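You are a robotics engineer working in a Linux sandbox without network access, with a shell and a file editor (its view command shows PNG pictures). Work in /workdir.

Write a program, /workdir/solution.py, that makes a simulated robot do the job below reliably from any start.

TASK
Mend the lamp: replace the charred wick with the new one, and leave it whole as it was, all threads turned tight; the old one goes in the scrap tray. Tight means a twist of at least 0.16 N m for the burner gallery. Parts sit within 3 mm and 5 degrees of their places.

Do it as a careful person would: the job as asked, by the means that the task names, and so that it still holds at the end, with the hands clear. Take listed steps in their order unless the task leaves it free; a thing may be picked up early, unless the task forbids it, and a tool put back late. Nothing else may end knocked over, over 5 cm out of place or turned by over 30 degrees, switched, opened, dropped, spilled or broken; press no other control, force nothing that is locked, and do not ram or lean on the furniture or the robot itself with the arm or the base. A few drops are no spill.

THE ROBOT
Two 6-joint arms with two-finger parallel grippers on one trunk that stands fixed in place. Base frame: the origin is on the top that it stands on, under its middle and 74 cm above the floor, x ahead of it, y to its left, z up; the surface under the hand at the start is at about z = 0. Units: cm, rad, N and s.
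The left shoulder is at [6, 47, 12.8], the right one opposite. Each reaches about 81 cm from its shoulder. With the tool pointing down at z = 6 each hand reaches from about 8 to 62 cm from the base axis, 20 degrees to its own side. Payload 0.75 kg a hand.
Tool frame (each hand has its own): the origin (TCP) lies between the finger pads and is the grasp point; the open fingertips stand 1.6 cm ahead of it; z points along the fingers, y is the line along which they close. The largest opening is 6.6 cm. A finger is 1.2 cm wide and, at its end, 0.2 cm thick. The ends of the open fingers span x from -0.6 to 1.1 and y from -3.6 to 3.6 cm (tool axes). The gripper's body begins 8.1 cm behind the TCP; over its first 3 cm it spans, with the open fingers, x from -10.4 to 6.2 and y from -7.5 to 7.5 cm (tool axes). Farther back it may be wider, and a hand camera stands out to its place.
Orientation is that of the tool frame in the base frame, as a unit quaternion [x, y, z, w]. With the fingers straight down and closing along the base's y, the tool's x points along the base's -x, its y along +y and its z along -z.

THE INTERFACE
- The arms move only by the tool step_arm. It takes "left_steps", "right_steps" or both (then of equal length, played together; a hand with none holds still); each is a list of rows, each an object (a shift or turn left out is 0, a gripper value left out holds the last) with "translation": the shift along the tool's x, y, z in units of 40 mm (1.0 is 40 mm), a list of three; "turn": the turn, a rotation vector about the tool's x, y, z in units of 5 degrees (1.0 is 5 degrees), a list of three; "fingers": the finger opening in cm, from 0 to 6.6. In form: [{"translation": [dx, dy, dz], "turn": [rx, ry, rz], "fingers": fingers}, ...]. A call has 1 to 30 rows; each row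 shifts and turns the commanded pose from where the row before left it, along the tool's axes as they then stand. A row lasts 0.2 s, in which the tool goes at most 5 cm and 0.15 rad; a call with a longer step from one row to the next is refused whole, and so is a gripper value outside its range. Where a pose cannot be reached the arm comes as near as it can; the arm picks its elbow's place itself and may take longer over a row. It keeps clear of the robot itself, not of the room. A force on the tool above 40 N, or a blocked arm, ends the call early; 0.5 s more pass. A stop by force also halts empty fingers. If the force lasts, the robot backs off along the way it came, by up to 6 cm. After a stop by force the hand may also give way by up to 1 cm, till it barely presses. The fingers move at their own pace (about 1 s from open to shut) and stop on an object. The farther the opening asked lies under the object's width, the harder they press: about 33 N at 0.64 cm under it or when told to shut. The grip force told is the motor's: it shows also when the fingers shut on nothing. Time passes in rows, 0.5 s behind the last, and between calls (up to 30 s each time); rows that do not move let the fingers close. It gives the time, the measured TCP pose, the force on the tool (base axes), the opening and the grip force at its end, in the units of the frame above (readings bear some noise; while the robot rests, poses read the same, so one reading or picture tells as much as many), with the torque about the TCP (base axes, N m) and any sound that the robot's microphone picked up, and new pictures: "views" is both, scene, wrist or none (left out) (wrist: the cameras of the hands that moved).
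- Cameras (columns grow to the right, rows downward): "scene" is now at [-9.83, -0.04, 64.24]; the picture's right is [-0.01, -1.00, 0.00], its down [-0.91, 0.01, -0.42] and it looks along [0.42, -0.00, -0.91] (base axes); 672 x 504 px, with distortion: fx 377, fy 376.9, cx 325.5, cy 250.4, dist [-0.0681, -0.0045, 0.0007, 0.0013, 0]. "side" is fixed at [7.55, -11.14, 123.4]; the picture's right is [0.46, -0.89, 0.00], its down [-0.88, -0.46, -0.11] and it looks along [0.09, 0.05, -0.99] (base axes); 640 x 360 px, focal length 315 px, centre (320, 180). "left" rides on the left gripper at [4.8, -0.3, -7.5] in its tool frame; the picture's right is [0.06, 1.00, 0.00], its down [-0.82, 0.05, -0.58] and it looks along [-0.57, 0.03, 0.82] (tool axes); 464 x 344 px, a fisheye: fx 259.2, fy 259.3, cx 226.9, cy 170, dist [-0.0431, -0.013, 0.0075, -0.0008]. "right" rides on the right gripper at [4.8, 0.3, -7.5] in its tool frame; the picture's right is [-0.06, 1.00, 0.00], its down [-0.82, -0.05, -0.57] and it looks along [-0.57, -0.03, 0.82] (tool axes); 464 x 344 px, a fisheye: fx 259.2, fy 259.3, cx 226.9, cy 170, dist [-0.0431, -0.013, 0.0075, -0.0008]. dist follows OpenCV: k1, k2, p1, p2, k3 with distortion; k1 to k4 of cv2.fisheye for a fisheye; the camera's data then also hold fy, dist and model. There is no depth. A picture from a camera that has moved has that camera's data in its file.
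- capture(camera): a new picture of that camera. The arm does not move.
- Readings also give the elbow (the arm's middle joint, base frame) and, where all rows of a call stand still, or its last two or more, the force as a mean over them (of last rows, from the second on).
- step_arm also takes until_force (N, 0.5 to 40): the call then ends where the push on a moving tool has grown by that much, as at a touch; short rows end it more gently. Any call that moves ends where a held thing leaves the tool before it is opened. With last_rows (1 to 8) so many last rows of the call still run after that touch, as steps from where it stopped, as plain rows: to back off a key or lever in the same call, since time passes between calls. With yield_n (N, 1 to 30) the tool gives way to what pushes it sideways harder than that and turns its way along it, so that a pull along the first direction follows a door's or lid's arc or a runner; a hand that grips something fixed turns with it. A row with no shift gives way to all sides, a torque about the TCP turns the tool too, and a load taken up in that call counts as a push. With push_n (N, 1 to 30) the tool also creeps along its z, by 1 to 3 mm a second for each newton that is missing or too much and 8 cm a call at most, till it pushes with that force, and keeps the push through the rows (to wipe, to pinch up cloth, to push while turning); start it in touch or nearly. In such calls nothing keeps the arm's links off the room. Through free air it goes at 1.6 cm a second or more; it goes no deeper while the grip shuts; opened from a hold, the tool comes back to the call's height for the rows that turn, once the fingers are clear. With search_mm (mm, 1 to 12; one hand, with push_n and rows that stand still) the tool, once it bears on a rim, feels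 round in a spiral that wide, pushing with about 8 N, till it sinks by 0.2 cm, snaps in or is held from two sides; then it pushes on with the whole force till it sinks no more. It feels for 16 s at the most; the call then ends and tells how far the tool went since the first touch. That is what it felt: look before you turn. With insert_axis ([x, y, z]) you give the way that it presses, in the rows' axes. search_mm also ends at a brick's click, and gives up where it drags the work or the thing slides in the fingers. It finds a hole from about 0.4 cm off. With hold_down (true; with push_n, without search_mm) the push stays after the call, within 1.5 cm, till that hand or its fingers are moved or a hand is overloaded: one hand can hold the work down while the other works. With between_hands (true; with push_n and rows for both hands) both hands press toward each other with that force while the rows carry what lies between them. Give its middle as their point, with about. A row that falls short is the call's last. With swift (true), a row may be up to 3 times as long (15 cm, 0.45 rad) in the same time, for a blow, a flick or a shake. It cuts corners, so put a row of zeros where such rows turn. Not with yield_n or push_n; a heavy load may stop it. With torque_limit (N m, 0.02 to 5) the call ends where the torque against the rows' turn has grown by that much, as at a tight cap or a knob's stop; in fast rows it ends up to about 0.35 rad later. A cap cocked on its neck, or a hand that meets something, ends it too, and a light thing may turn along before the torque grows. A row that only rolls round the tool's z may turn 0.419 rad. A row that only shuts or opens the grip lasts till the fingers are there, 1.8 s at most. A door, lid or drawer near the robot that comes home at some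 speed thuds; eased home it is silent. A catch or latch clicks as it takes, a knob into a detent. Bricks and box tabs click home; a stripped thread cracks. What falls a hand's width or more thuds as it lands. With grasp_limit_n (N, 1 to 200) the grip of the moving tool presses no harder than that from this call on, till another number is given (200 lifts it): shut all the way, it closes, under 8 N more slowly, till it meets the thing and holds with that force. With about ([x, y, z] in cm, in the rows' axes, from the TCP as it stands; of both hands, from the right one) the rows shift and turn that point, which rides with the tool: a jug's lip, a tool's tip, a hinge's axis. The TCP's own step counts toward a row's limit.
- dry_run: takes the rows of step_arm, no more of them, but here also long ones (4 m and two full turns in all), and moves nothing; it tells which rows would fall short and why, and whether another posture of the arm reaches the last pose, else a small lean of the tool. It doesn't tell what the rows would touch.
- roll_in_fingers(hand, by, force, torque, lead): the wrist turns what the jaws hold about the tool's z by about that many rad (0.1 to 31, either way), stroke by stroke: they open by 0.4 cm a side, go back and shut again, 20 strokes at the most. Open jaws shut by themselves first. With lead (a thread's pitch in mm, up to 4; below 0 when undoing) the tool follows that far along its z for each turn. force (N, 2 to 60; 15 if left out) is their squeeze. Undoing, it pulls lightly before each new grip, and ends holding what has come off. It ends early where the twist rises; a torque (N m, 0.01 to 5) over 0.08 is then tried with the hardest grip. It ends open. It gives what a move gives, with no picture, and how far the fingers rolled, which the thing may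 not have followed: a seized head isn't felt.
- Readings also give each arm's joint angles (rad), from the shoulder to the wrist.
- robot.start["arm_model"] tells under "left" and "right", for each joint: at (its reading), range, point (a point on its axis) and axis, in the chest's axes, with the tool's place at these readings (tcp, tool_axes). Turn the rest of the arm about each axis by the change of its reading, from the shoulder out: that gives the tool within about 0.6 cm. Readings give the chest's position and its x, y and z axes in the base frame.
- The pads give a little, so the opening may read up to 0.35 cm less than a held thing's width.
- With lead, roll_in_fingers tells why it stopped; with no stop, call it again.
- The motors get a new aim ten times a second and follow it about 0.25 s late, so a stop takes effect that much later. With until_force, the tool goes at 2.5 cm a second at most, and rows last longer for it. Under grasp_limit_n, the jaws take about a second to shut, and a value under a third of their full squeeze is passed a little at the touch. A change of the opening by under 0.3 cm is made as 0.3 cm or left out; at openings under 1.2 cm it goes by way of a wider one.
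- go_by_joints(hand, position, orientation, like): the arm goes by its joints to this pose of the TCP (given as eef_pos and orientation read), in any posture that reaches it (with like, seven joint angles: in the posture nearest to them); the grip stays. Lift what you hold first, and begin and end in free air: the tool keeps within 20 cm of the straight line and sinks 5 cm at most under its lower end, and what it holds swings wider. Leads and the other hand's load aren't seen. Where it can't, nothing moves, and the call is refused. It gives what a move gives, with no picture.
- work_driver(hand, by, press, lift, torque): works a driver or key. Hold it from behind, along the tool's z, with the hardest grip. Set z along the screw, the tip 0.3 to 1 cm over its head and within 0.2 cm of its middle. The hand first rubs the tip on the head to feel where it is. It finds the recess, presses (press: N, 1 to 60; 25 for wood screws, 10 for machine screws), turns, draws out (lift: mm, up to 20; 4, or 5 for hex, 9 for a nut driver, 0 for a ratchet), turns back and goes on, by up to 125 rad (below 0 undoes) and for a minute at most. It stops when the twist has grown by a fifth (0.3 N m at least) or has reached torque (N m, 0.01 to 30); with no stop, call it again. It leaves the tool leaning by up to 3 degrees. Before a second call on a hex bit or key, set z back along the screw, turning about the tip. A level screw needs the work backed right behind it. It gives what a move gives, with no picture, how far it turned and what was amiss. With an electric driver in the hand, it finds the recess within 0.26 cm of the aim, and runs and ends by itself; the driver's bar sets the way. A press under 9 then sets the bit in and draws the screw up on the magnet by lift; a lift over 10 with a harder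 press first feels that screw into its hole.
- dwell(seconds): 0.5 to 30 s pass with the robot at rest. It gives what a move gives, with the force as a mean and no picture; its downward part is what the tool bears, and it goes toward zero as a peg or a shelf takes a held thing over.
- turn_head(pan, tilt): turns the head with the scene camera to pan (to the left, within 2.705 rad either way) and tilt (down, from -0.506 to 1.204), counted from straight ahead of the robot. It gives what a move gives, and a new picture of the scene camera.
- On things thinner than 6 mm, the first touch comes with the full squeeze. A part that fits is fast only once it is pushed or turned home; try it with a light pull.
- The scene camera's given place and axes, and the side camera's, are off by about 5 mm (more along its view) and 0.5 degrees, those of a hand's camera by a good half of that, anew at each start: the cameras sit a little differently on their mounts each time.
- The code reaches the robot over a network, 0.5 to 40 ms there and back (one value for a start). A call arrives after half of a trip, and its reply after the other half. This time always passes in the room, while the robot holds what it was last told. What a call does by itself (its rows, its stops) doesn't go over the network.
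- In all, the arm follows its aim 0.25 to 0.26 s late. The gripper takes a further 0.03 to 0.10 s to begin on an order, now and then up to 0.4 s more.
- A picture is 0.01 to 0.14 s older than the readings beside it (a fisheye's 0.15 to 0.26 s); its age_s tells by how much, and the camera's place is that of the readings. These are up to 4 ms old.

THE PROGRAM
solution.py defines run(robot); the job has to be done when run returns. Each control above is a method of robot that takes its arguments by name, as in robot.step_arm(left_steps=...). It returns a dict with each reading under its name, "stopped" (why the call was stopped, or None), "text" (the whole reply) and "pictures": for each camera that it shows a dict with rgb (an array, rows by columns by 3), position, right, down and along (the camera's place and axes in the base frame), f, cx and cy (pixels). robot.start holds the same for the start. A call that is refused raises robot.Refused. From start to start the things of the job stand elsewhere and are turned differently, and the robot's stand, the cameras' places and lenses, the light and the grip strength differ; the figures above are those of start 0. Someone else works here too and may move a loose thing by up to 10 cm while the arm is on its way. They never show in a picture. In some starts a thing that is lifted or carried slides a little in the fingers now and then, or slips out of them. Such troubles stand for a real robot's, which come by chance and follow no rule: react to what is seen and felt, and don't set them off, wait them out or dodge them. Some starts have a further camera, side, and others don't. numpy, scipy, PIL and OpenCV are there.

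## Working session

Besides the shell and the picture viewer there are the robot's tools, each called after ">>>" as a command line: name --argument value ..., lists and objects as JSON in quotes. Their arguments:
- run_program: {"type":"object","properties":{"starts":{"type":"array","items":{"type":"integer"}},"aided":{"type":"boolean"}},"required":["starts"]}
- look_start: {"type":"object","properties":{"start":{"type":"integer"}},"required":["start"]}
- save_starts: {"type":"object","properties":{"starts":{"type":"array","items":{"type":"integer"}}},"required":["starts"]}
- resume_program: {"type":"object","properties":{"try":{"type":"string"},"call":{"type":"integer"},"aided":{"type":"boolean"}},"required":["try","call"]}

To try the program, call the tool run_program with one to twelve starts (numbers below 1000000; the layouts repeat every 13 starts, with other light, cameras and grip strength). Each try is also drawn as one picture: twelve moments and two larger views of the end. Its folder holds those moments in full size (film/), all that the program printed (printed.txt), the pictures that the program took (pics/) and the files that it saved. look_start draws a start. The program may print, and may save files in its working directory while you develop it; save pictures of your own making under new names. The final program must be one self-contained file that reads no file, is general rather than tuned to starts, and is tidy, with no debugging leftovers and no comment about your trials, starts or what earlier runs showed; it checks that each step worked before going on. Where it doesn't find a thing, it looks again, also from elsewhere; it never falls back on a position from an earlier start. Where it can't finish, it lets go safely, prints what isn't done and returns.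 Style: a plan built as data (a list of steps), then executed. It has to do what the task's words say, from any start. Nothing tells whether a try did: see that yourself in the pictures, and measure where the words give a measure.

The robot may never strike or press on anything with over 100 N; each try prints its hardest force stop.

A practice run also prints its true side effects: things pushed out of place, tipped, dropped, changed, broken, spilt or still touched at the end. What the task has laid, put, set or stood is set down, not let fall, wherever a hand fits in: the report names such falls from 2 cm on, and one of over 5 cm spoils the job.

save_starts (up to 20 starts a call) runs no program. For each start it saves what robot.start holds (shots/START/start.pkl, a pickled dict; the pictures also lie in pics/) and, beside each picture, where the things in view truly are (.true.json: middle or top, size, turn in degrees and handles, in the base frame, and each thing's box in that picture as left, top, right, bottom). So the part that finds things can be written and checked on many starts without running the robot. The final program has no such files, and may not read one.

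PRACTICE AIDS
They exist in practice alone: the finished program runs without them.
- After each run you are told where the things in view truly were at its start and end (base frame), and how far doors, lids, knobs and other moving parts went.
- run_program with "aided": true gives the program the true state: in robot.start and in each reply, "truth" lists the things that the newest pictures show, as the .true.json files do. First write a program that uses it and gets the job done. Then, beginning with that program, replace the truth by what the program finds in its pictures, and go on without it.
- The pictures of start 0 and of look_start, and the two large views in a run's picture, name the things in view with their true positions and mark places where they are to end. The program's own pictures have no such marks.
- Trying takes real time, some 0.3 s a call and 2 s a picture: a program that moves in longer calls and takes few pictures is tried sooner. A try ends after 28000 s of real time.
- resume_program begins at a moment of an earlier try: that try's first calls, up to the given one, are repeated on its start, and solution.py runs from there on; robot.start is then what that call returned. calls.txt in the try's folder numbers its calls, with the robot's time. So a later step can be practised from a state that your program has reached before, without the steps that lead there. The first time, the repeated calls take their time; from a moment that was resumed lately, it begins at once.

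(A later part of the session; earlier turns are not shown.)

```bash
cd /workdir; ls; wc -l src/*.py dev/harness.py; cat src/a_geometry.py src/b_vision.py
```

```text
dev
pics
runs
shots
solution.py
src
start0
view
   99 src/a_geometry.py
  327 src/b_vision.py
   59 src/c_things.py
  261 src/d_arm.py
  102 src/e_room.py
  527 src/f_job.py
   85 dev/harness.py
 1460 total
import copy
import functools
from dataclasses import dataclass

import cv2
import numpy as np
from scipy.spatial import ConvexHull
from scipy.spatial.distance import cdist
from scipy.spatial.transform import Rotation

UP = np.array([0.0, 0.0, 1.0])
norm = np.linalg.norm


class Trouble(Exception):
    """A step did not work."""


# ---------------------------------------------------------------- geometry

def turn_by(vector):
    return Rotation.from_rotvec(vector).as_matrix()


def turn_of(matrix):
    return Rotation.from_matrix(matrix).as_rotvec()


def turn_onto(a, b):
    """The least rotation that takes the unit vector a to b."""
    c = np.cross(a, b)
    return turn_by(c * np.arctan2(norm(c), a @ b) / max(norm(c), 1e-12))


def degrees_between(a, b):
    return np.degrees(np.arctan2(norm(np.cross(a, b)), a @ b))


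def level(azimuth):
    """The level unit vector at an azimuth in degrees."""
    return np.array([np.cos(np.radians(azimuth)), np.sin(np.radians(azimuth)), 0.0])


def flat(point):
    return np.array([point[0], point[1], 0.0])


def tool_frame(azimuth, lean, roll=0.0):
    """Fingers that lean from straight down toward an azimuth and roll about themselves (degrees)."""
    return Rotation.from_euler('ZYZ', [azimuth, 180 - lean, roll], degrees=True).as_matrix()


def frame_along(axis):
    x = np.cross([0, 1, 0] if abs(axis[1]) < 0.9 else [1, 0, 0], axis)
    x /= norm(x)
    return np.c_[x, np.cross(axis, x), axis]


def disc_points(centre, radius, step):
    """A level grid of points round a centre."""
    ticks = np.arange(-(radius // step), radius // step + 1) * step
    grid = np.stack(np.meshgrid(ticks, ticks, [0.0]), -1).reshape(-1, 3)
    return centre + grid[norm(grid, axis=1) <= radius + 1e-6]


def depth_in(sides, points):
    """How far points lie inside a convex figure, given as ConvexHull gives its sides; negative outside."""
    size = sides.shape[1] - 1
    return -(points[..., :size] @ sides[:, :size].T + sides[:, size]).max(-1)


def least_squares(residuals, x, robust, rounds, scale):
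    """Gauss-Newton; outliers among the first `robust` residuals count less."""
    for _ in range(rounds):
        r = residuals(x)
        jac = np.stack([(residuals(x + 1e-5 * e) - r) * 1e5 for e in np.eye(len(x))], 1)
        weight = np.ones(len(r))
        weight[:robust] = 1 / (1 + (r[:robust] / scale) ** 2)
        x = x - np.linalg.solve((jac.T * weight) @ jac + 1e-6 * np.eye(len(x)), (jac.T * weight) @ r)
    return x


@dataclass
class Pose:
    """Where a round thing is: the middle of its foot, and its axis."""
    foot: np.ndarray
    axis: np.ndarray

    def at(self, height):
        return self.foot + height * self.axis

    def out_of(self, origin, frame):
        """This pose, given in a frame, in the frame's parent."""
        return Pose(origin + frame @ self.foot, frame @ self.axis)

    def into(self, origin, frame):
        return Pose(frame.T @ (self.foot - origin), frame.T @ self.axis)


# ---------------------------------------------------------------- cameras and outlines

class Picture:
    """A picture with its camera's place and lens."""

    def __init__(self, data):
        self.rgb = data['rgb']
        self.place = np.array(data['position'], float)
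        self.frame = Rotation.from_matrix(np.array([data['right'], data['down'], data['along']]).T).as_matrix()
        self.focal = np.array([data['f'], data.get('fy', data['f'])])
        self.centre = np.array([data['cx'], data['cy']])
        self.fisheye = data.get('model') == 'fisheye'
        self.dist = np.array(data.get('dist', [0] * 5), float)
        self.size = np.array(self.rgb.shape[1::-1])
        self.hidden = np.zeros(self.rgb.shape[:2], bool)

    def seen_from(self, place, frame):
        other = copy.copy(self)
        other.place, other.frame = place, frame
        return other

    def blurred(self, sigma):
        return cv2.GaussianBlur(self.rgb.astype(np.float32), (0, 0), sigma)

    def _radial(self, square):
        k = self.dist
        if self.fisheye:
            return 1 + square * (k[0] + square * (k[1] + square * (k[2] + square * k[3])))
        return 1 + square * (k[0] + square * (k[1] + square * k[4]))

    def _distort(self, local):
        if self.fisheye:
            r = np.maximum(np.hypot(local[..., 0], local[..., 1]), 1e-9)
            angle = np.arctan2(r, local[..., 2])
            return local[..., :2] * (angle * self._radial(np.minimum(angle, 1.5) ** 2) / r)[..., None]
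        x, y = np.moveaxis(local[..., :2] / np.maximum(local[..., 2:], 1e-3), -1, 0)
        square = x * x + y * y
        gain, (p1, p2) = self._radial(np.minimum(square, 2.5)), self.dist[2:4]
        return np.stack([x * gain + 2 * p1 * x * y + p2 * (square + 2 * x * x),
                         y * gain + 2 * p2 * x * y + p1 * (square + 2 * y * y)], -1)

    def pixels(self, points):
        return self._distort((points - self.place) @ self.frame) * self.focal + self.centre

    def rays(self, pixels):
        bent = (np.asarray(pixels, float) - self.centre) / self.focal
        if self.fisheye:
            angle = r = np.maximum(norm(bent, axis=-1, keepdims=True), 1e-9)
            for _ in range(10):
                angle = r / self._radial(angle ** 2)
            local = np.concatenate([bent * np.sin(angle) / r, np.cos(angle)], -1)
        else:
            local = np.concatenate([bent, np.ones_like(bent[..., :1])], -1)
            for _ in range(10):
                local[..., :2] += bent - self._distort(local)
        return local / norm(local, axis=-1, keepdims=True) @ self.frame.T

    def on_level(self, pixels, height):
        rays = self.rays(pixels)
        return self.place + rays * (height - self.place[2]) / np.minimum(rays[..., 2:], -1e-3)

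    def shows(self, pixels):
        index = np.clip(np.round(pixels), 0, self.size - 1).astype(int)
        inside = ((pixels > 3) & (pixels < self.size - 4)).all(-1)
        return inside & ~self.hidden[index[..., 1], index[..., 0]]


# An edge between two materials is sought in the difference of their tints (R, G, B).
# Edges of 'vague' surfaces are not used; those of mirroring ones may have either sign.
TINTS = {'plain': (0, 0, 0), 'vague': (0, 0, 0), 'mirror': (0, 0, 0), 'bevel': (0, 0, 0),
         'brass': (1, 0, -1), 'gilt': (1.5, 0.5, -0.5), 'green': (-1, 1, 0), 'blue': (-1.3, -0.3, 0.7),
         'white': (0.5, 0.5, 0.5), 'dark': (-0.5, -0.5, -0.5)}
MATERIALS = list(TINTS)
TINT = np.array(list(TINTS.values()), float)
VAGUE = MATERIALS.index('vague')
MIRRORING = [MATERIALS.index('mirror'), MATERIALS.index('bevel')]
GREY = np.full(3, 3 ** -0.5)


class Shape:
    """A turned body. A profile lists (radius, height) corners; a material holds from its corner on."""

    def __init__(self, *profiles):
        self.profiles = profiles
        bands, material = [], 'plain'
        for profile in profiles:
            for a, b in zip(profile, profile[1:]):
                material = a[2] if len(a) > 2 else material
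                bands.append((*a[:2], b[0], b[1] + 1e-3 * (abs(b[1] - a[1]) < 1e-3), MATERIALS.index(material)))
        self.bands = np.array(bands)
        self.circles = np.unique([c[:2] for profile in profiles for c in profile if c[0] > 0], axis=0)
        self.radius, self.height = self.circles.max(0)

    def carrying(self, other, height):
        raised = [[(c[0], c[1] + height, *c[2:]) for c in profile] for profile in other.profiles]
        return Shape(*self.profiles, *raised)

    def hit(self, pose, eye, rays):
        """How far each ray goes till it meets the body, and the material there."""
        frame = frame_along(pose.axis)
        o, d = (eye - pose.foot) @ frame, rays @ frame
        r0, z0, r1, z1, material = self.bands.T
        slope = (r1 - r0) / (z1 - z0)
        wide = r0 + slope * (o[2] - z0)
        a = (d[:, :2] ** 2).sum(1, keepdims=True) - (d[:, 2:] * slope) ** 2
        b = (d[:, :2] @ o[:2])[:, None] - d[:, 2:] * wide * slope
        square = b * b - a * (o[:2] @ o[:2] - wide * wide)
        a = np.where(np.abs(a) < 1e-12, 1e-12, a)
        reach = np.full(a.shape, np.inf)
        for sign in (-1, 1):
            t = (sign * np.sqrt(np.maximum(square, 0)) - b) / a
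            along = (o[2] + t * d[:, 2:] - z0) / (z1 - z0)
            reach = np.minimum(reach, np.where((square > 0) & (along >= 0) & (along <= 1) & (t > 0), t, np.inf))
        nearest = reach.min(1)
        return nearest, np.where(np.isfinite(nearest), material[reach.argmin(1)], 0).astype(int)

    def curves(self, eye, spacing):
        """Points and tangents on the circles and silhouettes, `spacing` rad apart as seen from the eye."""
        points, tangents = [], []
        for r, z in self.circles:
            count = int(np.clip(2 * np.pi * r / norm(eye - z * UP) / spacing, 16, 200))
            a = np.arange(count) * 2 * np.pi / count
            points.append(np.c_[r * np.cos(a), r * np.sin(a), np.full(count, z)])
            tangents.append(np.c_[-np.sin(a), np.cos(a), np.zeros(count)])
        for r0, z0, r1, z1, _ in self.bands:
            cosine = (r0 + (r1 - r0) / (z1 - z0) * (eye[2] - z0)) / max(norm(eye[:2]), 1e-6)
            for sign in (-1, 1) if abs(cosine) < 1 else ():
                out = level(np.degrees(np.arctan2(eye[1], eye[0]) + sign * np.arccos(cosine)))
                start, run = r0 * out + z0 * UP, (r1 - r0) * out + (z1 - z0) * UP
                count = int(norm(np.cross(run, start - eye)) / norm(start - eye) ** 2 / spacing + 0.5)
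                points.append(start + (np.arange(count)[:, None] + 0.5) / max(count, 1) * run)
                tangents.append(np.tile(run / norm(run), (count, 1)))
        return np.vstack(points), np.vstack(tangents)


@dataclass
class Edges:
    """Points of an outline: in space, in the picture, their normals there, and what the edge looks like."""
    points: np.ndarray
    pixels: np.ndarray
    normals: np.ndarray
    tints: np.ndarray
    either_sign: np.ndarray

    def only(self, keep):
        return Edges(*(values[keep] for values in vars(self).values()))


def normals_of(picture, points, tangents):
    along = picture.pixels(points + 0.01 * tangents) - picture.pixels(points)
    return along[..., ::-1] * [1, -1] / np.maximum(norm(along, axis=-1, keepdims=True), 1e-12)


def outline(picture, shape, pose, others=(), gap=4.0):
    """The edges that a shape turns to the camera; `others` are the (shape, pose) round it."""
    frame, eye = frame_along(pose.axis), picture.place
    points, tangents = shape.curves((eye - pose.foot) @ frame, gap / picture.focal[0])
    points, tangents = points @ frame.T + pose.foot, tangents @ frame.T
    reach = norm(points - eye, axis=1)
    open_to_view = shape.hit(pose, eye, (points - eye) / reach[:, None])[0] > reach - 0.15
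    points, tangents, reach = points[open_to_view], tangents[open_to_view], reach[open_to_view]
    pixels, normals = picture.pixels(points), normals_of(picture, points, tangents)
    sides, covered = [], np.zeros(len(points), bool)
    for shift in (-0.4, 0.4):
        rays = picture.rays(np.clip(pixels + shift * normals, -100, picture.size + 100))
        depth, material = shape.hit(pose, eye, rays)
        for other, other_pose in others:
            other_depth, other_material = other.hit(other_pose, eye, rays)
            covered |= other_depth < reach - 0.1
            material, depth = np.where(other_depth < depth, other_material, material), np.minimum(depth, other_depth)
        sides.append(material)
    tints = TINT[sides[1]] - TINT[sides[0]]
    either_sign = np.isin(sides, MIRRORING).any(0) & (norm(tints, axis=1) < 1.2)
    tints[either_sign] = GREY
    usable = (sides[0] != sides[1]) & (np.array(sides) != VAGUE).all(0) & (norm(tints, axis=1) > 0.1) & ~covered
    tints /= np.maximum(norm(tints, axis=1, keepdims=True), 1e-9)
    return Edges(points, pixels, normals, tints, either_sign).only(usable)


def sample(image, pixels):
    pixels = pixels.astype(np.float32)
    return cv2.remap(image, pixels[..., 0], pixels[..., 1], cv2.INTER_CUBIC, borderMode=cv2.BORDER_REPLICATE)


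def seek_edges(image, edges, reach, floor=2.0):
    """For each point, the pixel of the best edge within reach along its normal, and its strength (0: none)."""
    shifts = np.arange(-reach - 1, reach + 1.01, 0.5)
    line = edges.pixels[:, None] + shifts[:, None] * edges.normals[:, None]
    aside = edges.normals[:, None, ::-1] * [1, -1]
    values = np.einsum('nsc,nc->ns', sum(sample(image, line + k * aside) for k in (-1.2, 0, 1.2)) / 3, edges.tints)
    slope = values[:, 2:] - values[:, :-2]
    slope[edges.either_sign] = np.abs(slope[edges.either_sign])
    before, here, after, shifts = slope[:, :-2], slope[:, 1:-1], slope[:, 2:], shifts[2:-2]
    peaks = (here >= before) & (here > after) & (here > floor)
    merit = peaks * np.sqrt(np.abs(here)) * np.exp(-(shifts / reach) ** 2)
    best = np.arange(len(merit)), merit.argmax(1)
    a, b, c, found = before[best], here[best], after[best], peaks[best]
    shift = np.where(found, shifts[best[1]] + 0.25 * (a - c) / np.minimum(a - 2 * b + c, -1e-6), 0)
    return edges.pixels + shift[:, None] * edges.normals, b * found


@dataclass
class Sighting(Pose):
    """A fitted pose, with how many of the outline's points met an edge, and their share."""
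    count: int = 0
    share: float = 0.0


def fit_shape(picture, shape, pose, others=(), reach=8, shift=2.0, tilt=5.0):
    """Pull the outline onto the picture's edges; shift (cm) and tilt (degrees) tell how sure the pose is."""
    image, middle = picture.blurred(0.6), 0.7 * shape.height
    first, trust = pose, np.r_[np.ones(3) / np.square(shift), np.ones(2) / np.radians(tilt) ** 2]
    for reach in [r for r in (12, 8, 6, 4, 3) if r <= reach] + [2, 2]:
        edges = outline(picture, shape, pose, others)
        edges = edges.only(picture.shows(edges.pixels))
        if len(edges.points) < 8:
            return Sighting(first.foot, first.axis)
        targets, strength = seek_edges(image, edges, reach)
        arms = edges.points - pose.at(middle)
        for round_ in range(4):
            points, across = arms + pose.at(middle), frame_along(pose.axis)[:, :2]
            pixels = picture.pixels(points)
            miss = ((targets - pixels) * edges.normals).sum(1)
            pull = np.stack([((picture.pixels(points + 1e-3 * e) - pixels) * edges.normals).sum(1) * 1e3
                             for e in np.eye(3)], 1)
            jac = np.c_[pull, np.cross(arms, pull) @ across]
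            weight = np.minimum(strength / 8, 1) / (1 + (miss / max(0.5, reach / (2 + round_))) ** 2) ** 2
            back = np.r_[first.at(middle) - pose.at(middle), np.cross(pose.axis, first.axis) @ across]
            move = np.linalg.solve((jac.T * weight) @ jac + np.diag(trust), (jac.T * weight) @ miss + trust * back)
            turn = turn_by(across @ move[3:])
            arms, axis = arms @ turn.T, turn @ pose.axis
            pose = Pose(pose.at(middle) + move[:3] - middle * axis, axis)
    met = (strength > 0) & (np.abs(miss) < 1)
    return Sighting(pose.foot, pose.axis, int(met.sum()), float(met.mean()))


def match_scores(picture, edges, shifts, blur):
    """How well an outline meets the picture's edges when it is moved by each of the shifts."""
    image = picture.blurred(blur)
    slopes = np.stack([cv2.Sobel(image, cv2.CV_32F, *way) for way in ((1, 0), (0, 1))], -1) * blur / 8
    pixels = picture.pixels(edges.points + shifts[:, None])
    u, v = np.moveaxis(np.clip(np.round(pixels), 0, picture.size - 1).astype(int), -1, 0)
    slope = np.einsum('snck,nc->snk', slopes[v, u], edges.tints.astype(np.float32))
    across = (slope * edges.normals).sum(-1)
    along = np.abs((slope * edges.normals[:, ::-1] * [1, -1]).sum(-1))
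    across = np.where(edges.either_sign, np.abs(across), across) - 0.7 * along
    shown = picture.shows(pixels)
    return (np.clip(across / 6, -1 / 3, 1) * shown).sum(1) / (shown.sum(1) + 1) ** 0.7


def search_shape(picture, shape, pose, radius, others=(), keep=3):
    """Slide a shape on its level within a radius; the best few places, best first."""
    cell = norm(pose.at(shape.height) - picture.place) / picture.focal[0]
    blur = float(np.clip(shape.radius / cell / 16, 0.8, 2.5))
    step, patch = 1.3 * blur * cell, max(2.0, 45 * cell)
    found = []
    for centre in disc_points(pose.foot, radius + 0.7 * patch, 1.4 * patch):
        edges = outline(picture, shape, Pose(centre, pose.axis), others, gap=3 * blur)
        shifts = disc_points(np.zeros(3), patch, step)
        shifts = shifts[norm(centre + shifts - pose.foot, axis=1) <= radius]
        if len(shifts) and len(edges.points) >= 8 and picture.shows(edges.pixels).any():
            scores = match_scores(picture, edges, shifts, blur)
            found.append((scores.max(), centre + shifts[scores.argmax()]))
    places = []
    for score, foot in sorted(found, key=lambda item: -item[0]):
        if all(norm(foot - other.foot) > 0.7 * shape.radius for _, other in places):
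            places.append((score, Pose(foot, pose.axis)))
    return places[:keep]


def sight(picture, shape, pose, radius, others=(), rises=(0.0,), tilt=5.0):
    """The best fit of a shape within a radius of a pose, at any of the given rises."""
    places = [place for rise in rises
              for place in search_shape(picture, shape, Pose(pose.foot + rise * UP, pose.axis), radius, others)]
    reach = int(np.clip(shape.radius * picture.focal[0] / norm(pose.at(shape.height) - picture.place) / 6, 3, 12))
    fits = [fit_shape(picture, shape, place, others, reach, 0.3 + max(rises), tilt)
            for _, place in sorted(places, key=lambda item: -item[0])[:4]]
    return max(fits, key=lambda fit: fit.share * fit.count ** 0.3, default=Sighting(pose.foot, pose.axis))


def top_view(picture, centre, half, height, cell):
    """The picture laid on a level: colours (rows along x), where they are valid, and the places of the cells."""
    ticks = np.arange(-half, half + cell / 2, cell)
    places = flat(centre) + np.stack(np.meshgrid(ticks, ticks, [height], indexing='ij'), -1)[:, :, 0]
    pixels = picture.pixels(places)
    return np.maximum(sample(picture.blurred(0.6), pixels), 0), picture.shows(pixels), places


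def find_pattern(picture, patches, centre, radius, height, yaws, cell, bench):
    """Correlate a flat pattern of (x0, x1, y0, y1, brightness) patches with the picture: (score, place, yaw)."""
    half = max(np.hypot(max(map(abs, p[:2])), max(map(abs, p[2:4]))) for p in patches) // cell * cell
    colours, valid, places = top_view(picture, centre, radius + half, height, cell)
    valid = valid.astype(np.float32)
    light = np.log(colours.min(2) + 20) * valid
    near = (norm(places - centre, axis=2) <= radius) & (depth_in(bench, places) > 4)
    x, y = np.meshgrid(*[np.arange(-half, half + cell / 2, cell)] * 2, indexing='ij')
    best = (0.0, centre, 0.0)
    for yaw in yaws:
        c, s = level(yaw)[:2]
        u, v = c * x + s * y, c * y - s * x
        pattern, mask = np.zeros(x.shape, np.float32), np.zeros(x.shape, np.float32)
        for x0, x1, y0, y1, brightness in patches:
            inside = (u > x0) & (u < x1) & (v > y0) & (v < y1)
            pattern[inside], mask[inside] = brightness, 1
        n, p, pp, i, ii, ip = (cv2.filter2D(image, -1, kernel, borderType=cv2.BORDER_CONSTANT) for image, kernel in (
            (valid, mask), (valid, pattern), (valid, pattern ** 2), (light, mask), (light ** 2, mask), (light, pattern)))
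        n = np.maximum(n, 1)
        spread = (np.abs(pp - p * p / n) + 0.1 * mask.sum() * pattern[mask > 0].var()) * (np.abs(ii - i * i / n) + 0.01 * n)
        scores = (ip - i * p / n) / np.sqrt(spread) * np.sqrt(n / mask.sum()) * near
        if scores.max() > best[0]:
            best = (scores.max(), flat(places.reshape(-1, 3)[scores.argmax()]), yaw)
    return best


def find_bench(picture, centre):
    """The sides of the bench top: the hull of what has the colour that prevails round the centre."""
    colours, valid, places = top_view(picture, centre, 70, 0.0, 1.0)
    total = colours.sum(2) + 1
    hue, near = colours / total[..., None], valid & (norm(places - centre, axis=2) < 25)
    alike = (norm(hue - np.median(hue[near], 0), axis=2) < 0.03) & (np.abs(np.log(total / np.median(total[near]))) < 0.5)
    alike = cv2.morphologyEx((alike & valid).astype(np.uint8), cv2.MORPH_OPEN, np.ones((3, 3), np.uint8))
    labels = cv2.connectedComponents(alike)[1]
    sizes = np.bincount(labels[near], minlength=labels.max() + 1)
    sizes[0] = 0
    return ConvexHull(places[sizes[labels] > 0.1 * sizes.max()][:, :2]).equations
```

```bash
cd /workdir; cat src/c_things.py src/d_arm.py
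```

```text
# ---------------------------------------------------------------- the things of the job

BASE = Shape(
    [(0, 0, 'vague'), (6.11, 0), (6.2, 0.53, 'brass'), (2.2, 2.4), (2.2, 3.2), (4.02, 3.68), (4.88, 4.61),
     (5.43, 5.66), (5.52, 6.4), (4.69, 8.12), (4.07, 8.59), (2.9, 9.1), (2.0, 9.3, 'vague'), (2.05, 10.4),
     (1.03, 10.4, 'brass'), (1.05, 12.98), (0.96, 13.78, 'gilt'), (0.74, 13.78, 'dark'), (0.74, 10.5), (0, 10.5)],
    [(6.86, 13.06, 'brass'), (7.97, 12.93), (8.25, 14.0), (7.8, 13.23), (6.85, 13.1)])
HOLDER = Shape([(0, 0, 'vague'), (2.6, 0, 'brass'), (2.6, 1.6), (0.75, 1.6, 'plain'), (0, 1.6)])
TRAY_PATTERN = [(-8, 8, -6.5, 6.5, -0.15), (-7, 7, -5.6, 5.6, -0.5), (-5.8, 5.8, -4.4, 4.6, 0.15),
                (-4.5, 4.5, 0.45, 3.55, 1.0), (-3.7, 3.7, 1.3, 2.7, 0.35)]
LEAFLET_PATTERN = [(-25, 21, -3.5, 0, 0.0), (-25, -21.5, 0, 2, 0.0), (-21, 21, 0, 2, 1.0)]
LEAFLET_PRISM = (22.5, [(-0.5, 0), (13.2, 27), (19.5, 0)])
TRAY_PRISM = (6.5, [(-5, 0), (-5, 2.2), (5, 2.2), (5, 0)])
TRAY_FLOOR = 0.4


@dataclass(eq=False)
class Part:
    name: str
    shape: Shape
    home: float       # height of its foot on the lamp
    entry: float      # height of its foot where it first meets the lamp
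    grip: float       # height above its foot at which it is taken
    bite: tuple       # the point of the tool that goes there
    width: float      # what the jaws read on it
    squeeze: float    # N
    leans: tuple      # leans of the tool that suit it, best first


SHADE = Part('shade', Shape(
    [(7.5, 0, 'green'), (7.35, 1.7), (6.75, 3.2), (5.75, 4.62), (4.3, 5.8), (2.92, 6.6), (2.95, 8.2),
     (2.73, 8.2, 'white'), (2.7, 6.7, 'vague'), (5.6, 4.5), (7.3, 0)]),
    home=13.2, entry=24.7, grip=7.7, bite=(0.3, 0, 1.0), width=5.85, squeeze=20, leans=(25, 32, 40))
CHIMNEY = Part('chimney', Shape(
    [(2.5, 0, 'mirror'), (2.64, 1.43), (2.95, 4.65), (2.49, 6.95), (2.06, 9.19), (2.02, 13.34, 'white'),
     (2.06, 13.5), (1.83, 13.5), (1.86, 13.32)]),
    home=11.2, entry=15.5, grip=11.8, bite=(0.3, 0, 0.5), width=4.0, squeeze=12, leans=(20, 28, 36))
SPREADER = Part('flame spreader', Shape(
    [(0, 0, 'vague'), (0.68, 0), (0.7, 2.2), (1.77, 2.22, 'mirror'), (1.78, 3.1, 'bevel'), (1.64, 3.3, 'mirror'),
     (0, 3.3)]),
    home=12.2, entry=13.8, grip=2.8, bite=(0.35, 0, 0.7), width=3.45, squeeze=200, leans=(15, 22, 30))
GALLERY = Part('burner gallery', Shape(
    [(2.1, 0, 'vague'), (2.74, 0, 'brass'), (2.7, 1.7), (2.89, 3.37), (2.6, 1.7), (2.0, 1.7), (2.0, 4.0, 'gilt'),
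     (1.67, 4.0, 'dark'), (1.67, 2.0, 'vague'), (1.67, 1.0), (2.1, 1.0), (2.1, 0)]),
    home=9.2, entry=14.0, grip=2.5, bite=(0, 0, 0), width=5.45, squeeze=200, leans=(0,))
OLD_WICK = Part('charred wick', Shape(
    [(1.14, 0, 'vague'), (1.9, 0), (1.9, 0.2), (1.5, 0.2), (1.5, 1.2, 'dark'), (1.5, 3.6), (1.14, 3.6), (1.14, 2.4, 'vague'),
     (1.14, 0)]),
    home=10.4, entry=13.8, grip=2.8, bite=(0.35, 0, 0.7), width=2.98, squeeze=10, leans=(10, 20))
NEW_WICK = Part('new wick', Shape(
    [(1.14, 0, 'vague'), (1.9, 0), (1.9, 0.2), (1.5, 0.2, 'plain'), (1.5, 1.7, 'blue'), (1.48, 1.92, 'plain'),
     (1.5, 3.6, 'white'), (1.14, 3.6, 'dark'), (1.14, 1.0, 'vague'), (1.14, 0)]),
    home=10.4, entry=13.8, grip=2.8, bite=(0.35, 0, 0.7), width=2.98, squeeze=10, leans=(10, 20, 30))
WHOLE_LAMP = BASE.carrying(SHADE.shape, SHADE.home).carrying(CHIMNEY.shape, CHIMNEY.home)

THREAD_PITCH, THREAD_TURNS = 0.2, 3
TIGHT = 0.30          # N m above the running twist; the job asks for 0.16


# ---------------------------------------------------------------- the arms

JOINTS = [0, 1, 3, 4, 5, 6]                                  # the third of the seven readings is no joint
PLAY = np.array([5.0, 7.5, 8.0, 2.0, 2.5, 3.5]) * 1e-3       # rad by which friction holds a joint behind its order
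LEAST_MOVE = np.array([1.0, 0.9, 1.2, 2.0, 2.0, 4.0]) * 1e-3
OPEN = 6.6

# The inner edge of a finger as its camera sees it, and the outlines of what it hides (tool frame, jaws shut).
FINGER_EDGE = np.array([(1.604, 1.971, -2.2), (0.886, 0.028, 1.704), (-0.11, -0.005, 1.615), (-2.562, 0.69, -5.0)])
FINGER_OUTLINES = [np.vstack([FINGER_EDGE, [(-3.1, 0.85, -6.6), (-3, 4, -7), (1.8, 2.9, -4)]]),
                   np.array([(2.1, 0.9, -3.2), (2.1, 3.2, -3.2), (2.1, 3.4, -4.8), (0, 4, -7.2), (-3, 4, -7.2),
                             (-3, 0.9, -7.2)])]

# Balls (x, y, z, radius) that fill a finger and the rest of the hand, in the tool frame.
FINGER_BALLS = np.array([(0.4, 0.2, 1.1, 0.7), (0.2, 0.7, -0.6, 1.2), (0, 1.2, -2.6, 1.8), (-1, 1.4, -5.2, 1.9),
                         (1, 1.4, -5.2, 1.9)])
HAND_BALLS = np.array([(-0.3, y, -8.7, 2.1) for y in (-5.8, -3, 0, 3, 5.8)]
                      + [(4.7, y, -8.4, 1.8) for y in (-1, 1)] + [(3.8, 0, -10.5, 2.0)]
                      + [(x, 0, -11.5, 2.7) for x in (-5, -8.2)] + [(0, 0, z, 3.8) for z in (-13, -16.5, -20)])


class Chain:
    """The kinematics of one arm; joint angles may come in batches."""

    def __init__(self, start, side):
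        model = {key: np.array(value) for key, value in start['arm_model'][side].items()}
        chest, axes = np.array(start['chest position']), np.array(start['chest axes'])
        self.zero, self.range = model['at'][JOINTS], model['range'][JOINTS]
        self.points, self.axes = model['point'][JOINTS] @ axes + chest, model['axis'][JOINTS] @ axes
        self.axes /= norm(self.axes, axis=1, keepdims=True)
        self.skews = np.cross(np.eye(3), self.axes[:, None])
        self.tcp = model['tcp'] @ axes + chest
        self.tool = Rotation.from_matrix((model['tool_axes'] @ axes).T).as_matrix()
        self.shoulder, self.sense = self.points[1], np.sign(self.axes[0, 2])

    def corrected(self, errors):
        """The chain with six joint offsets and a turn of the tool."""
        other = copy.copy(self)
        other.zero, other.tool = self.zero - errors[:6], self.tool @ turn_by(errors[6:9])
        return other

    def links(self, q):
        """The tool's place and frame, and a point and the axis of each joint."""
        angle = (q - self.zero)[..., None, None]
        turns = np.eye(3) + np.sin(angle) * self.skews + (1 - np.cos(angle)) * self.skews @ self.skews
        frame, shift, points, axes = turns[..., 0, :, :] * 0 + np.eye(3), 0.0, [], []
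        for i in range(6):
            points.append(frame @ self.points[i] + shift)
            axes.append(frame @ self.axes[i])
            frame = frame @ turns[..., i, :, :]
            shift = points[-1] - frame @ self.points[i]
        return frame @ self.tcp + shift, frame @ self.tool, np.stack(points, -2), np.stack(axes, -2)

    def pose(self, q):
        return self.links(q)[:2]

    def heading(self, point):
        away = point - self.shoulder
        return np.degrees(np.arctan2(away[..., 1], away[..., 0]))

    def solve(self, place, frame, q, locked=()):
        """Joint angles for a pose, from q on, and by how much (cm) they miss it."""
        for _ in range(40):
            tcp, tool, points, axes = self.links(q)
            miss = np.concatenate([place - tcp, 20 * turn_of(frame @ np.swapaxes(tool, -1, -2))], -1)
            jac = np.concatenate([np.cross(axes, tcp[..., None, :] - points), 20 * axes], -1)
            jac[..., list(locked), :] = 0
            step = np.linalg.solve(jac @ np.swapaxes(jac, -1, -2) + 0.5 * np.eye(6), jac @ miss[..., None])[..., 0]
            most = np.abs(step).max(-1, keepdims=True)
            q = np.clip(q + step / np.maximum(1, most / 0.3), self.range[:, 0] + 0.02, self.range[:, 1] - 0.02)
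            if most.max() < 2e-5:
                break
        return q, norm(miss, axis=-1)

    def posture(self, place, frame):
        """Joint angles for a pose with the elbow up and the forearm unrolled, and their miss."""
        heading = np.radians(self.heading(place - 20 * frame[..., 2]))
        twist = heading - np.arctan2(-frame[..., 0, 1], frame[..., 1, 1]) + np.pi
        q = np.zeros(heading.shape + (6,)) + [0, 0, 1.2, 0, 1.2, 0]
        q[..., 0], q[..., 5] = self.sense * heading, self.sense * (twist % (2 * np.pi) - np.pi)
        return self.solve(place, frame, self.solve(place, frame, q, locked=[3])[0])

    def balls(self, q, opening, load=()):
        """Centres and radii of balls that fill the forearm, the hand and its load."""
        tcp, tool, points, _ = self.links(q)
        finger = FINGER_BALLS + [0, opening / 2, 0, 0]
        local = np.vstack([finger, finger * [1, -1, 1, 1], HAND_BALLS, np.reshape(load, (-1, 4))])
        hand = tcp[..., None, :] + local[:, :3] @ np.swapaxes(tool, -1, -2)
        elbow, wrist = points[..., 2:3, :], (tcp - 20 * tool[..., 2])[..., None, :]
        forearm = elbow + np.linspace(0, 0.85, 6)[:, None] * (wrist - elbow)
        return np.concatenate([hand, forearm], -2), np.r_[local[:, 3], np.full(6, 4.5)]


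class Arm:
    """One arm, steered by its joints so that their friction is made up for."""

    def __init__(self, robot, side):
        self.robot, self.side, self.other = robot, side, None
        self.motor = self.chain = Chain(robot.start, side)
        self.errors, self.heard = np.zeros(9), ''
        self.friction = np.c_[np.zeros(6), PLAY]                 # per joint: bias and play of its order
        self.doubt = np.array([np.diag([0.004, 0.25 * play]) ** 2 for play in PLAY])
        self.read(robot.start)
        self.order = self.q
        camera, (tcp, tool) = Picture(robot.start['pictures'][side]), self.motor.pose(self.q)
        self.mount = (tool.T @ (camera.place - tcp), tool.T @ camera.frame)

    def read(self, reply):
        own = {key[len(self.side) + 1:]: value for key, value in reply.items() if key.startswith(self.side + '_')}
        tool = Rotation.from_quat(own['orientation']).as_matrix()
        self.q = self.motor.solve(np.array(own['eef_pos']), tool, np.array(own['joint angles'])[JOINTS])[0]
        self.opening, self.torque = own['gripper_width'], np.array(own['torque'])
        self.force = np.array(own.get('mean force', own['contact_force']))
        self.heard += str(reply.get('heard') or '')
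        if reply.get('stopped'):
            self.order = self.q

    def send(self, rows, **options):
        for first in range(0, len(rows), 30):
            reply = self.robot.step_arm(**{self.side + '_steps': rows[first:first + 30]}, **options)
            self.read(reply)
            self.other.read(reply)
            if reply['stopped']:
                raise Trouble(f"the {self.side} arm was stopped: {reply['stopped']}")
        return reply

    def pose(self):
        return self.chain.pose(self.q)

    def rows_to(self, order):
        """The rows that take the standing order to a new one."""
        count = int(np.abs(order - self.order).sum() / 0.14) + 1
        while True:
            places, frames = self.motor.pose(np.linspace(self.order, order, count + 1))
            shifts = np.einsum('nij,ni->nj', frames[:-1], np.diff(places, axis=0))
            if norm(shifts, axis=1).max() < 4.5:
                break
            count += 1
        turns = np.degrees(turn_of(np.swapaxes(frames[:-1], 1, 2) @ frames[1:]))
        self.order = order
        return [{'translation': (shift / 4).tolist(), 'turn': (turn / 5).tolist()} for shift, turn in zip(shifts, turns)]

    def follow(self, path, learn=True):
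        """Go through a list of joint angles. In free air, learn from where the joints come to rest."""
        start = aim = self.q
        way, rows = np.zeros(6), []
        for q in path:
            moves = np.abs(q - aim) > LEAST_MOVE
            way, aim = np.where(moves, np.sign(q - aim), way), np.where(moves, q, aim)
            rows += self.rows_to(aim + self.friction[:, 0] + way * self.friction[:, 1])
        self.send(rows + [{}, {}])
        if learn:
            self.doubt[:, 0, 0] += 4e-4 ** 2 + 3e-3 ** 2 * np.abs(self.q - start).sum()
            basis = np.c_[np.ones(6), way] * np.abs(way)[:, None]
            spread = np.einsum('jab,jb->ja', self.doubt, basis)
            gain = spread / ((spread * basis).sum(1, keepdims=True) + 2e-3 ** 2)
            self.friction += gain * np.clip(aim - self.q, -0.01, 0.01)[:, None]
            self.doubt -= gain[:, :, None] * spread[:, None, :]

    def relax(self):
        self.follow([self.q], learn=False)

    def line(self, place, frame, pace):
        """Joint angles along the straight way to a pose, `pace` cm a row."""
        tcp, tool = self.pose()
        turn = turn_of(tool.T @ frame)
        count = int(max(norm(place - tcp), 15 * norm(turn)) / pace) + 1
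        path = [self.q]
        for share in np.arange(1, count + 1) / count:
            q, miss = self.chain.solve(tcp + share * (place - tcp), tool @ turn_by(share * turn), path[-1])
            if miss > 0.6:
                raise Trouble(f'the {self.side} arm cannot reach {np.round(place)}')
            path.append(q)
        return path[1:]

    def move(self, place, frame=None, pace=1.2, within=0.3, learn=True):
        """Go straight to a pose, and correct till the tool is within so many cm."""
        frame = self.pose()[1] if frame is None else frame
        for _ in range(5):
            self.follow(self.line(place, frame, pace), learn)
            tcp, tool = self.pose()
            if norm(tcp - place) < within and np.degrees(norm(turn_of(tool.T @ frame))) < 0.3 + 3 * within:
                break

    def feel(self, goal, frame, way, touch, beyond, lag=0.35, step=0.25):
        """Step along a line through the goal till the tool lags, and tell how far past the goal it got.

        Nothing is expected in its way till `touch` cm past the goal (negative: before it)."""
        past = (self.pose()[0] - goal) @ way
        for ahead in np.arange(past + step, beyond + lag + step, step):
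            self.follow([self.chain.solve(goal + ahead * way, frame, self.q)[0]], learn=ahead < touch)
            past = (self.pose()[0] - goal) @ way
            if ahead - past > lag + 0.3 * (ahead < touch):
                break
        return past

    def jaws(self, opening, squeeze=200):
        self.send([{'fingers': float(min(opening, OPEN))}], grasp_limit_n=squeeze)
        self.send([{}, {}])
        self.doubt[:, 0, 0] += 2e-3 ** 2

    def look(self):
        """A picture of the hand's camera, placed by the corrected chain, with the fingers masked."""
        picture = Picture(self.send([{}], views='wrist')['pictures'][self.side])
        picture.q, picture.opening = self.q, self.opening
        return self.placed(picture)

    def placed(self, picture):
        v, u = np.indices(picture.hidden.shape)
        mask = (np.hypot(u - picture.centre[0], v - picture.centre[1]) > 0.95 * picture.focal[0]).astype(np.uint8)
        for corners in FINGER_OUTLINES:
            border = np.linspace(corners, np.roll(corners, -1, 0), 8, axis=1).reshape(-1, 3) + [0, picture.opening / 2, 0]
            for mirror in (1, -1):
                pixels = picture.seen_from(*self.mount).pixels(border * [1, mirror, 1])
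                cv2.fillPoly(mask, [np.round(pixels).astype(np.int32)], 1)
        picture.hidden = cv2.dilate(mask, np.ones((7, 7), np.uint8)) > 0
        tcp, tool = self.chain.pose(picture.q)
        return picture.seen_from(tcp + tool @ self.mount[0], tool @ self.mount[1])

    def find_mount(self, picture):
        """Correct the camera's place on the hand by the fingers' edges in a picture."""
        points, tangents = [], []
        for mirror in (1, -1):
            corners = (FINGER_EDGE + [0, picture.opening / 2, 0]) * [1, mirror, 1]
            for a, b, span in zip(corners, corners[1:], [(0.3, 0.95, 16), (0.2, 0.8, 8), (0.04, 0.9, 24)]):
                points += [a + share * (b - a) for share in np.linspace(*span)]
                tangents += [mirror * (a - b)] * span[2]
        points, count, (place, frame) = np.array(points), len(points), self.mount
        normals = normals_of(picture.seen_from(place, frame), points, np.array(tangents))

        def pixels(x):
            return picture.seen_from(place + x[:3], frame @ turn_by(x[3:])).pixels(points)

        dim = cv2.GaussianBlur(np.minimum(picture.rgb.max(2), 100).astype(np.float32), (0, 0), 1.5)
        shifts = np.stack(np.meshgrid(*[np.arange(-0.8, 0.81, 0.16)] * 3), -1).reshape(-1, 1, 3)
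        tried = picture.seen_from(place, frame).pixels(points - shifts)
        contrast = (sample(dim, tried + 2 * normals) - sample(dim, tried - 2 * normals)).mean(1)
        x = np.r_[shifts[contrast.argmax(), 0], 0, 0, 0]
        for reach in (5, 4, 3, 2, 2):
            edges = Edges(points, pixels(x), normals, np.tile(GREY, (count, 1)), np.zeros(count, bool))
            targets, strength = seek_edges(picture.blurred(0.6), edges, reach, 6)
            x = least_squares(lambda x: np.r_[((pixels(x) - targets) * normals).sum(1) * (strength > 0) / 0.4,
                                              x / np.repeat([0.3, 0.005], 3)], x, count, 2, reach)
        self.mount = (place + x[:3], frame @ turn_by(x[3:]))

    def calibrate(self, views, landmark):
        """Fit the joints' offsets to views (q, Pose in the tool frame) of one upright point; tells where that lies."""
        q = np.array([q for q, _ in views])
        points, axes = np.array([(seen.foot, seen.axis) for _, seen in views]).transpose(1, 0, 2)[..., None]
        spreads = np.r_[0.04, 0.015, 0.015, [0.05] * 3, [0.005] * 3, 0.5, 0.5]

        def residuals(x):
            tcp, tool = self.motor.corrected(x).pose(q)
            off = tcp + (tool @ points)[..., 0] - landmark - flat(x[9:])
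            return np.r_[off.ravel() / 0.1, (tool @ axes)[:, :2].ravel() / 0.004, x / spreads]

        x = least_squares(residuals, np.r_[self.errors, 0, 0], 5 * len(views), 6, 2.5)
        self.errors, self.chain = x[:9], self.motor.corrected(x)
        return landmark + flat(x[9:])
```

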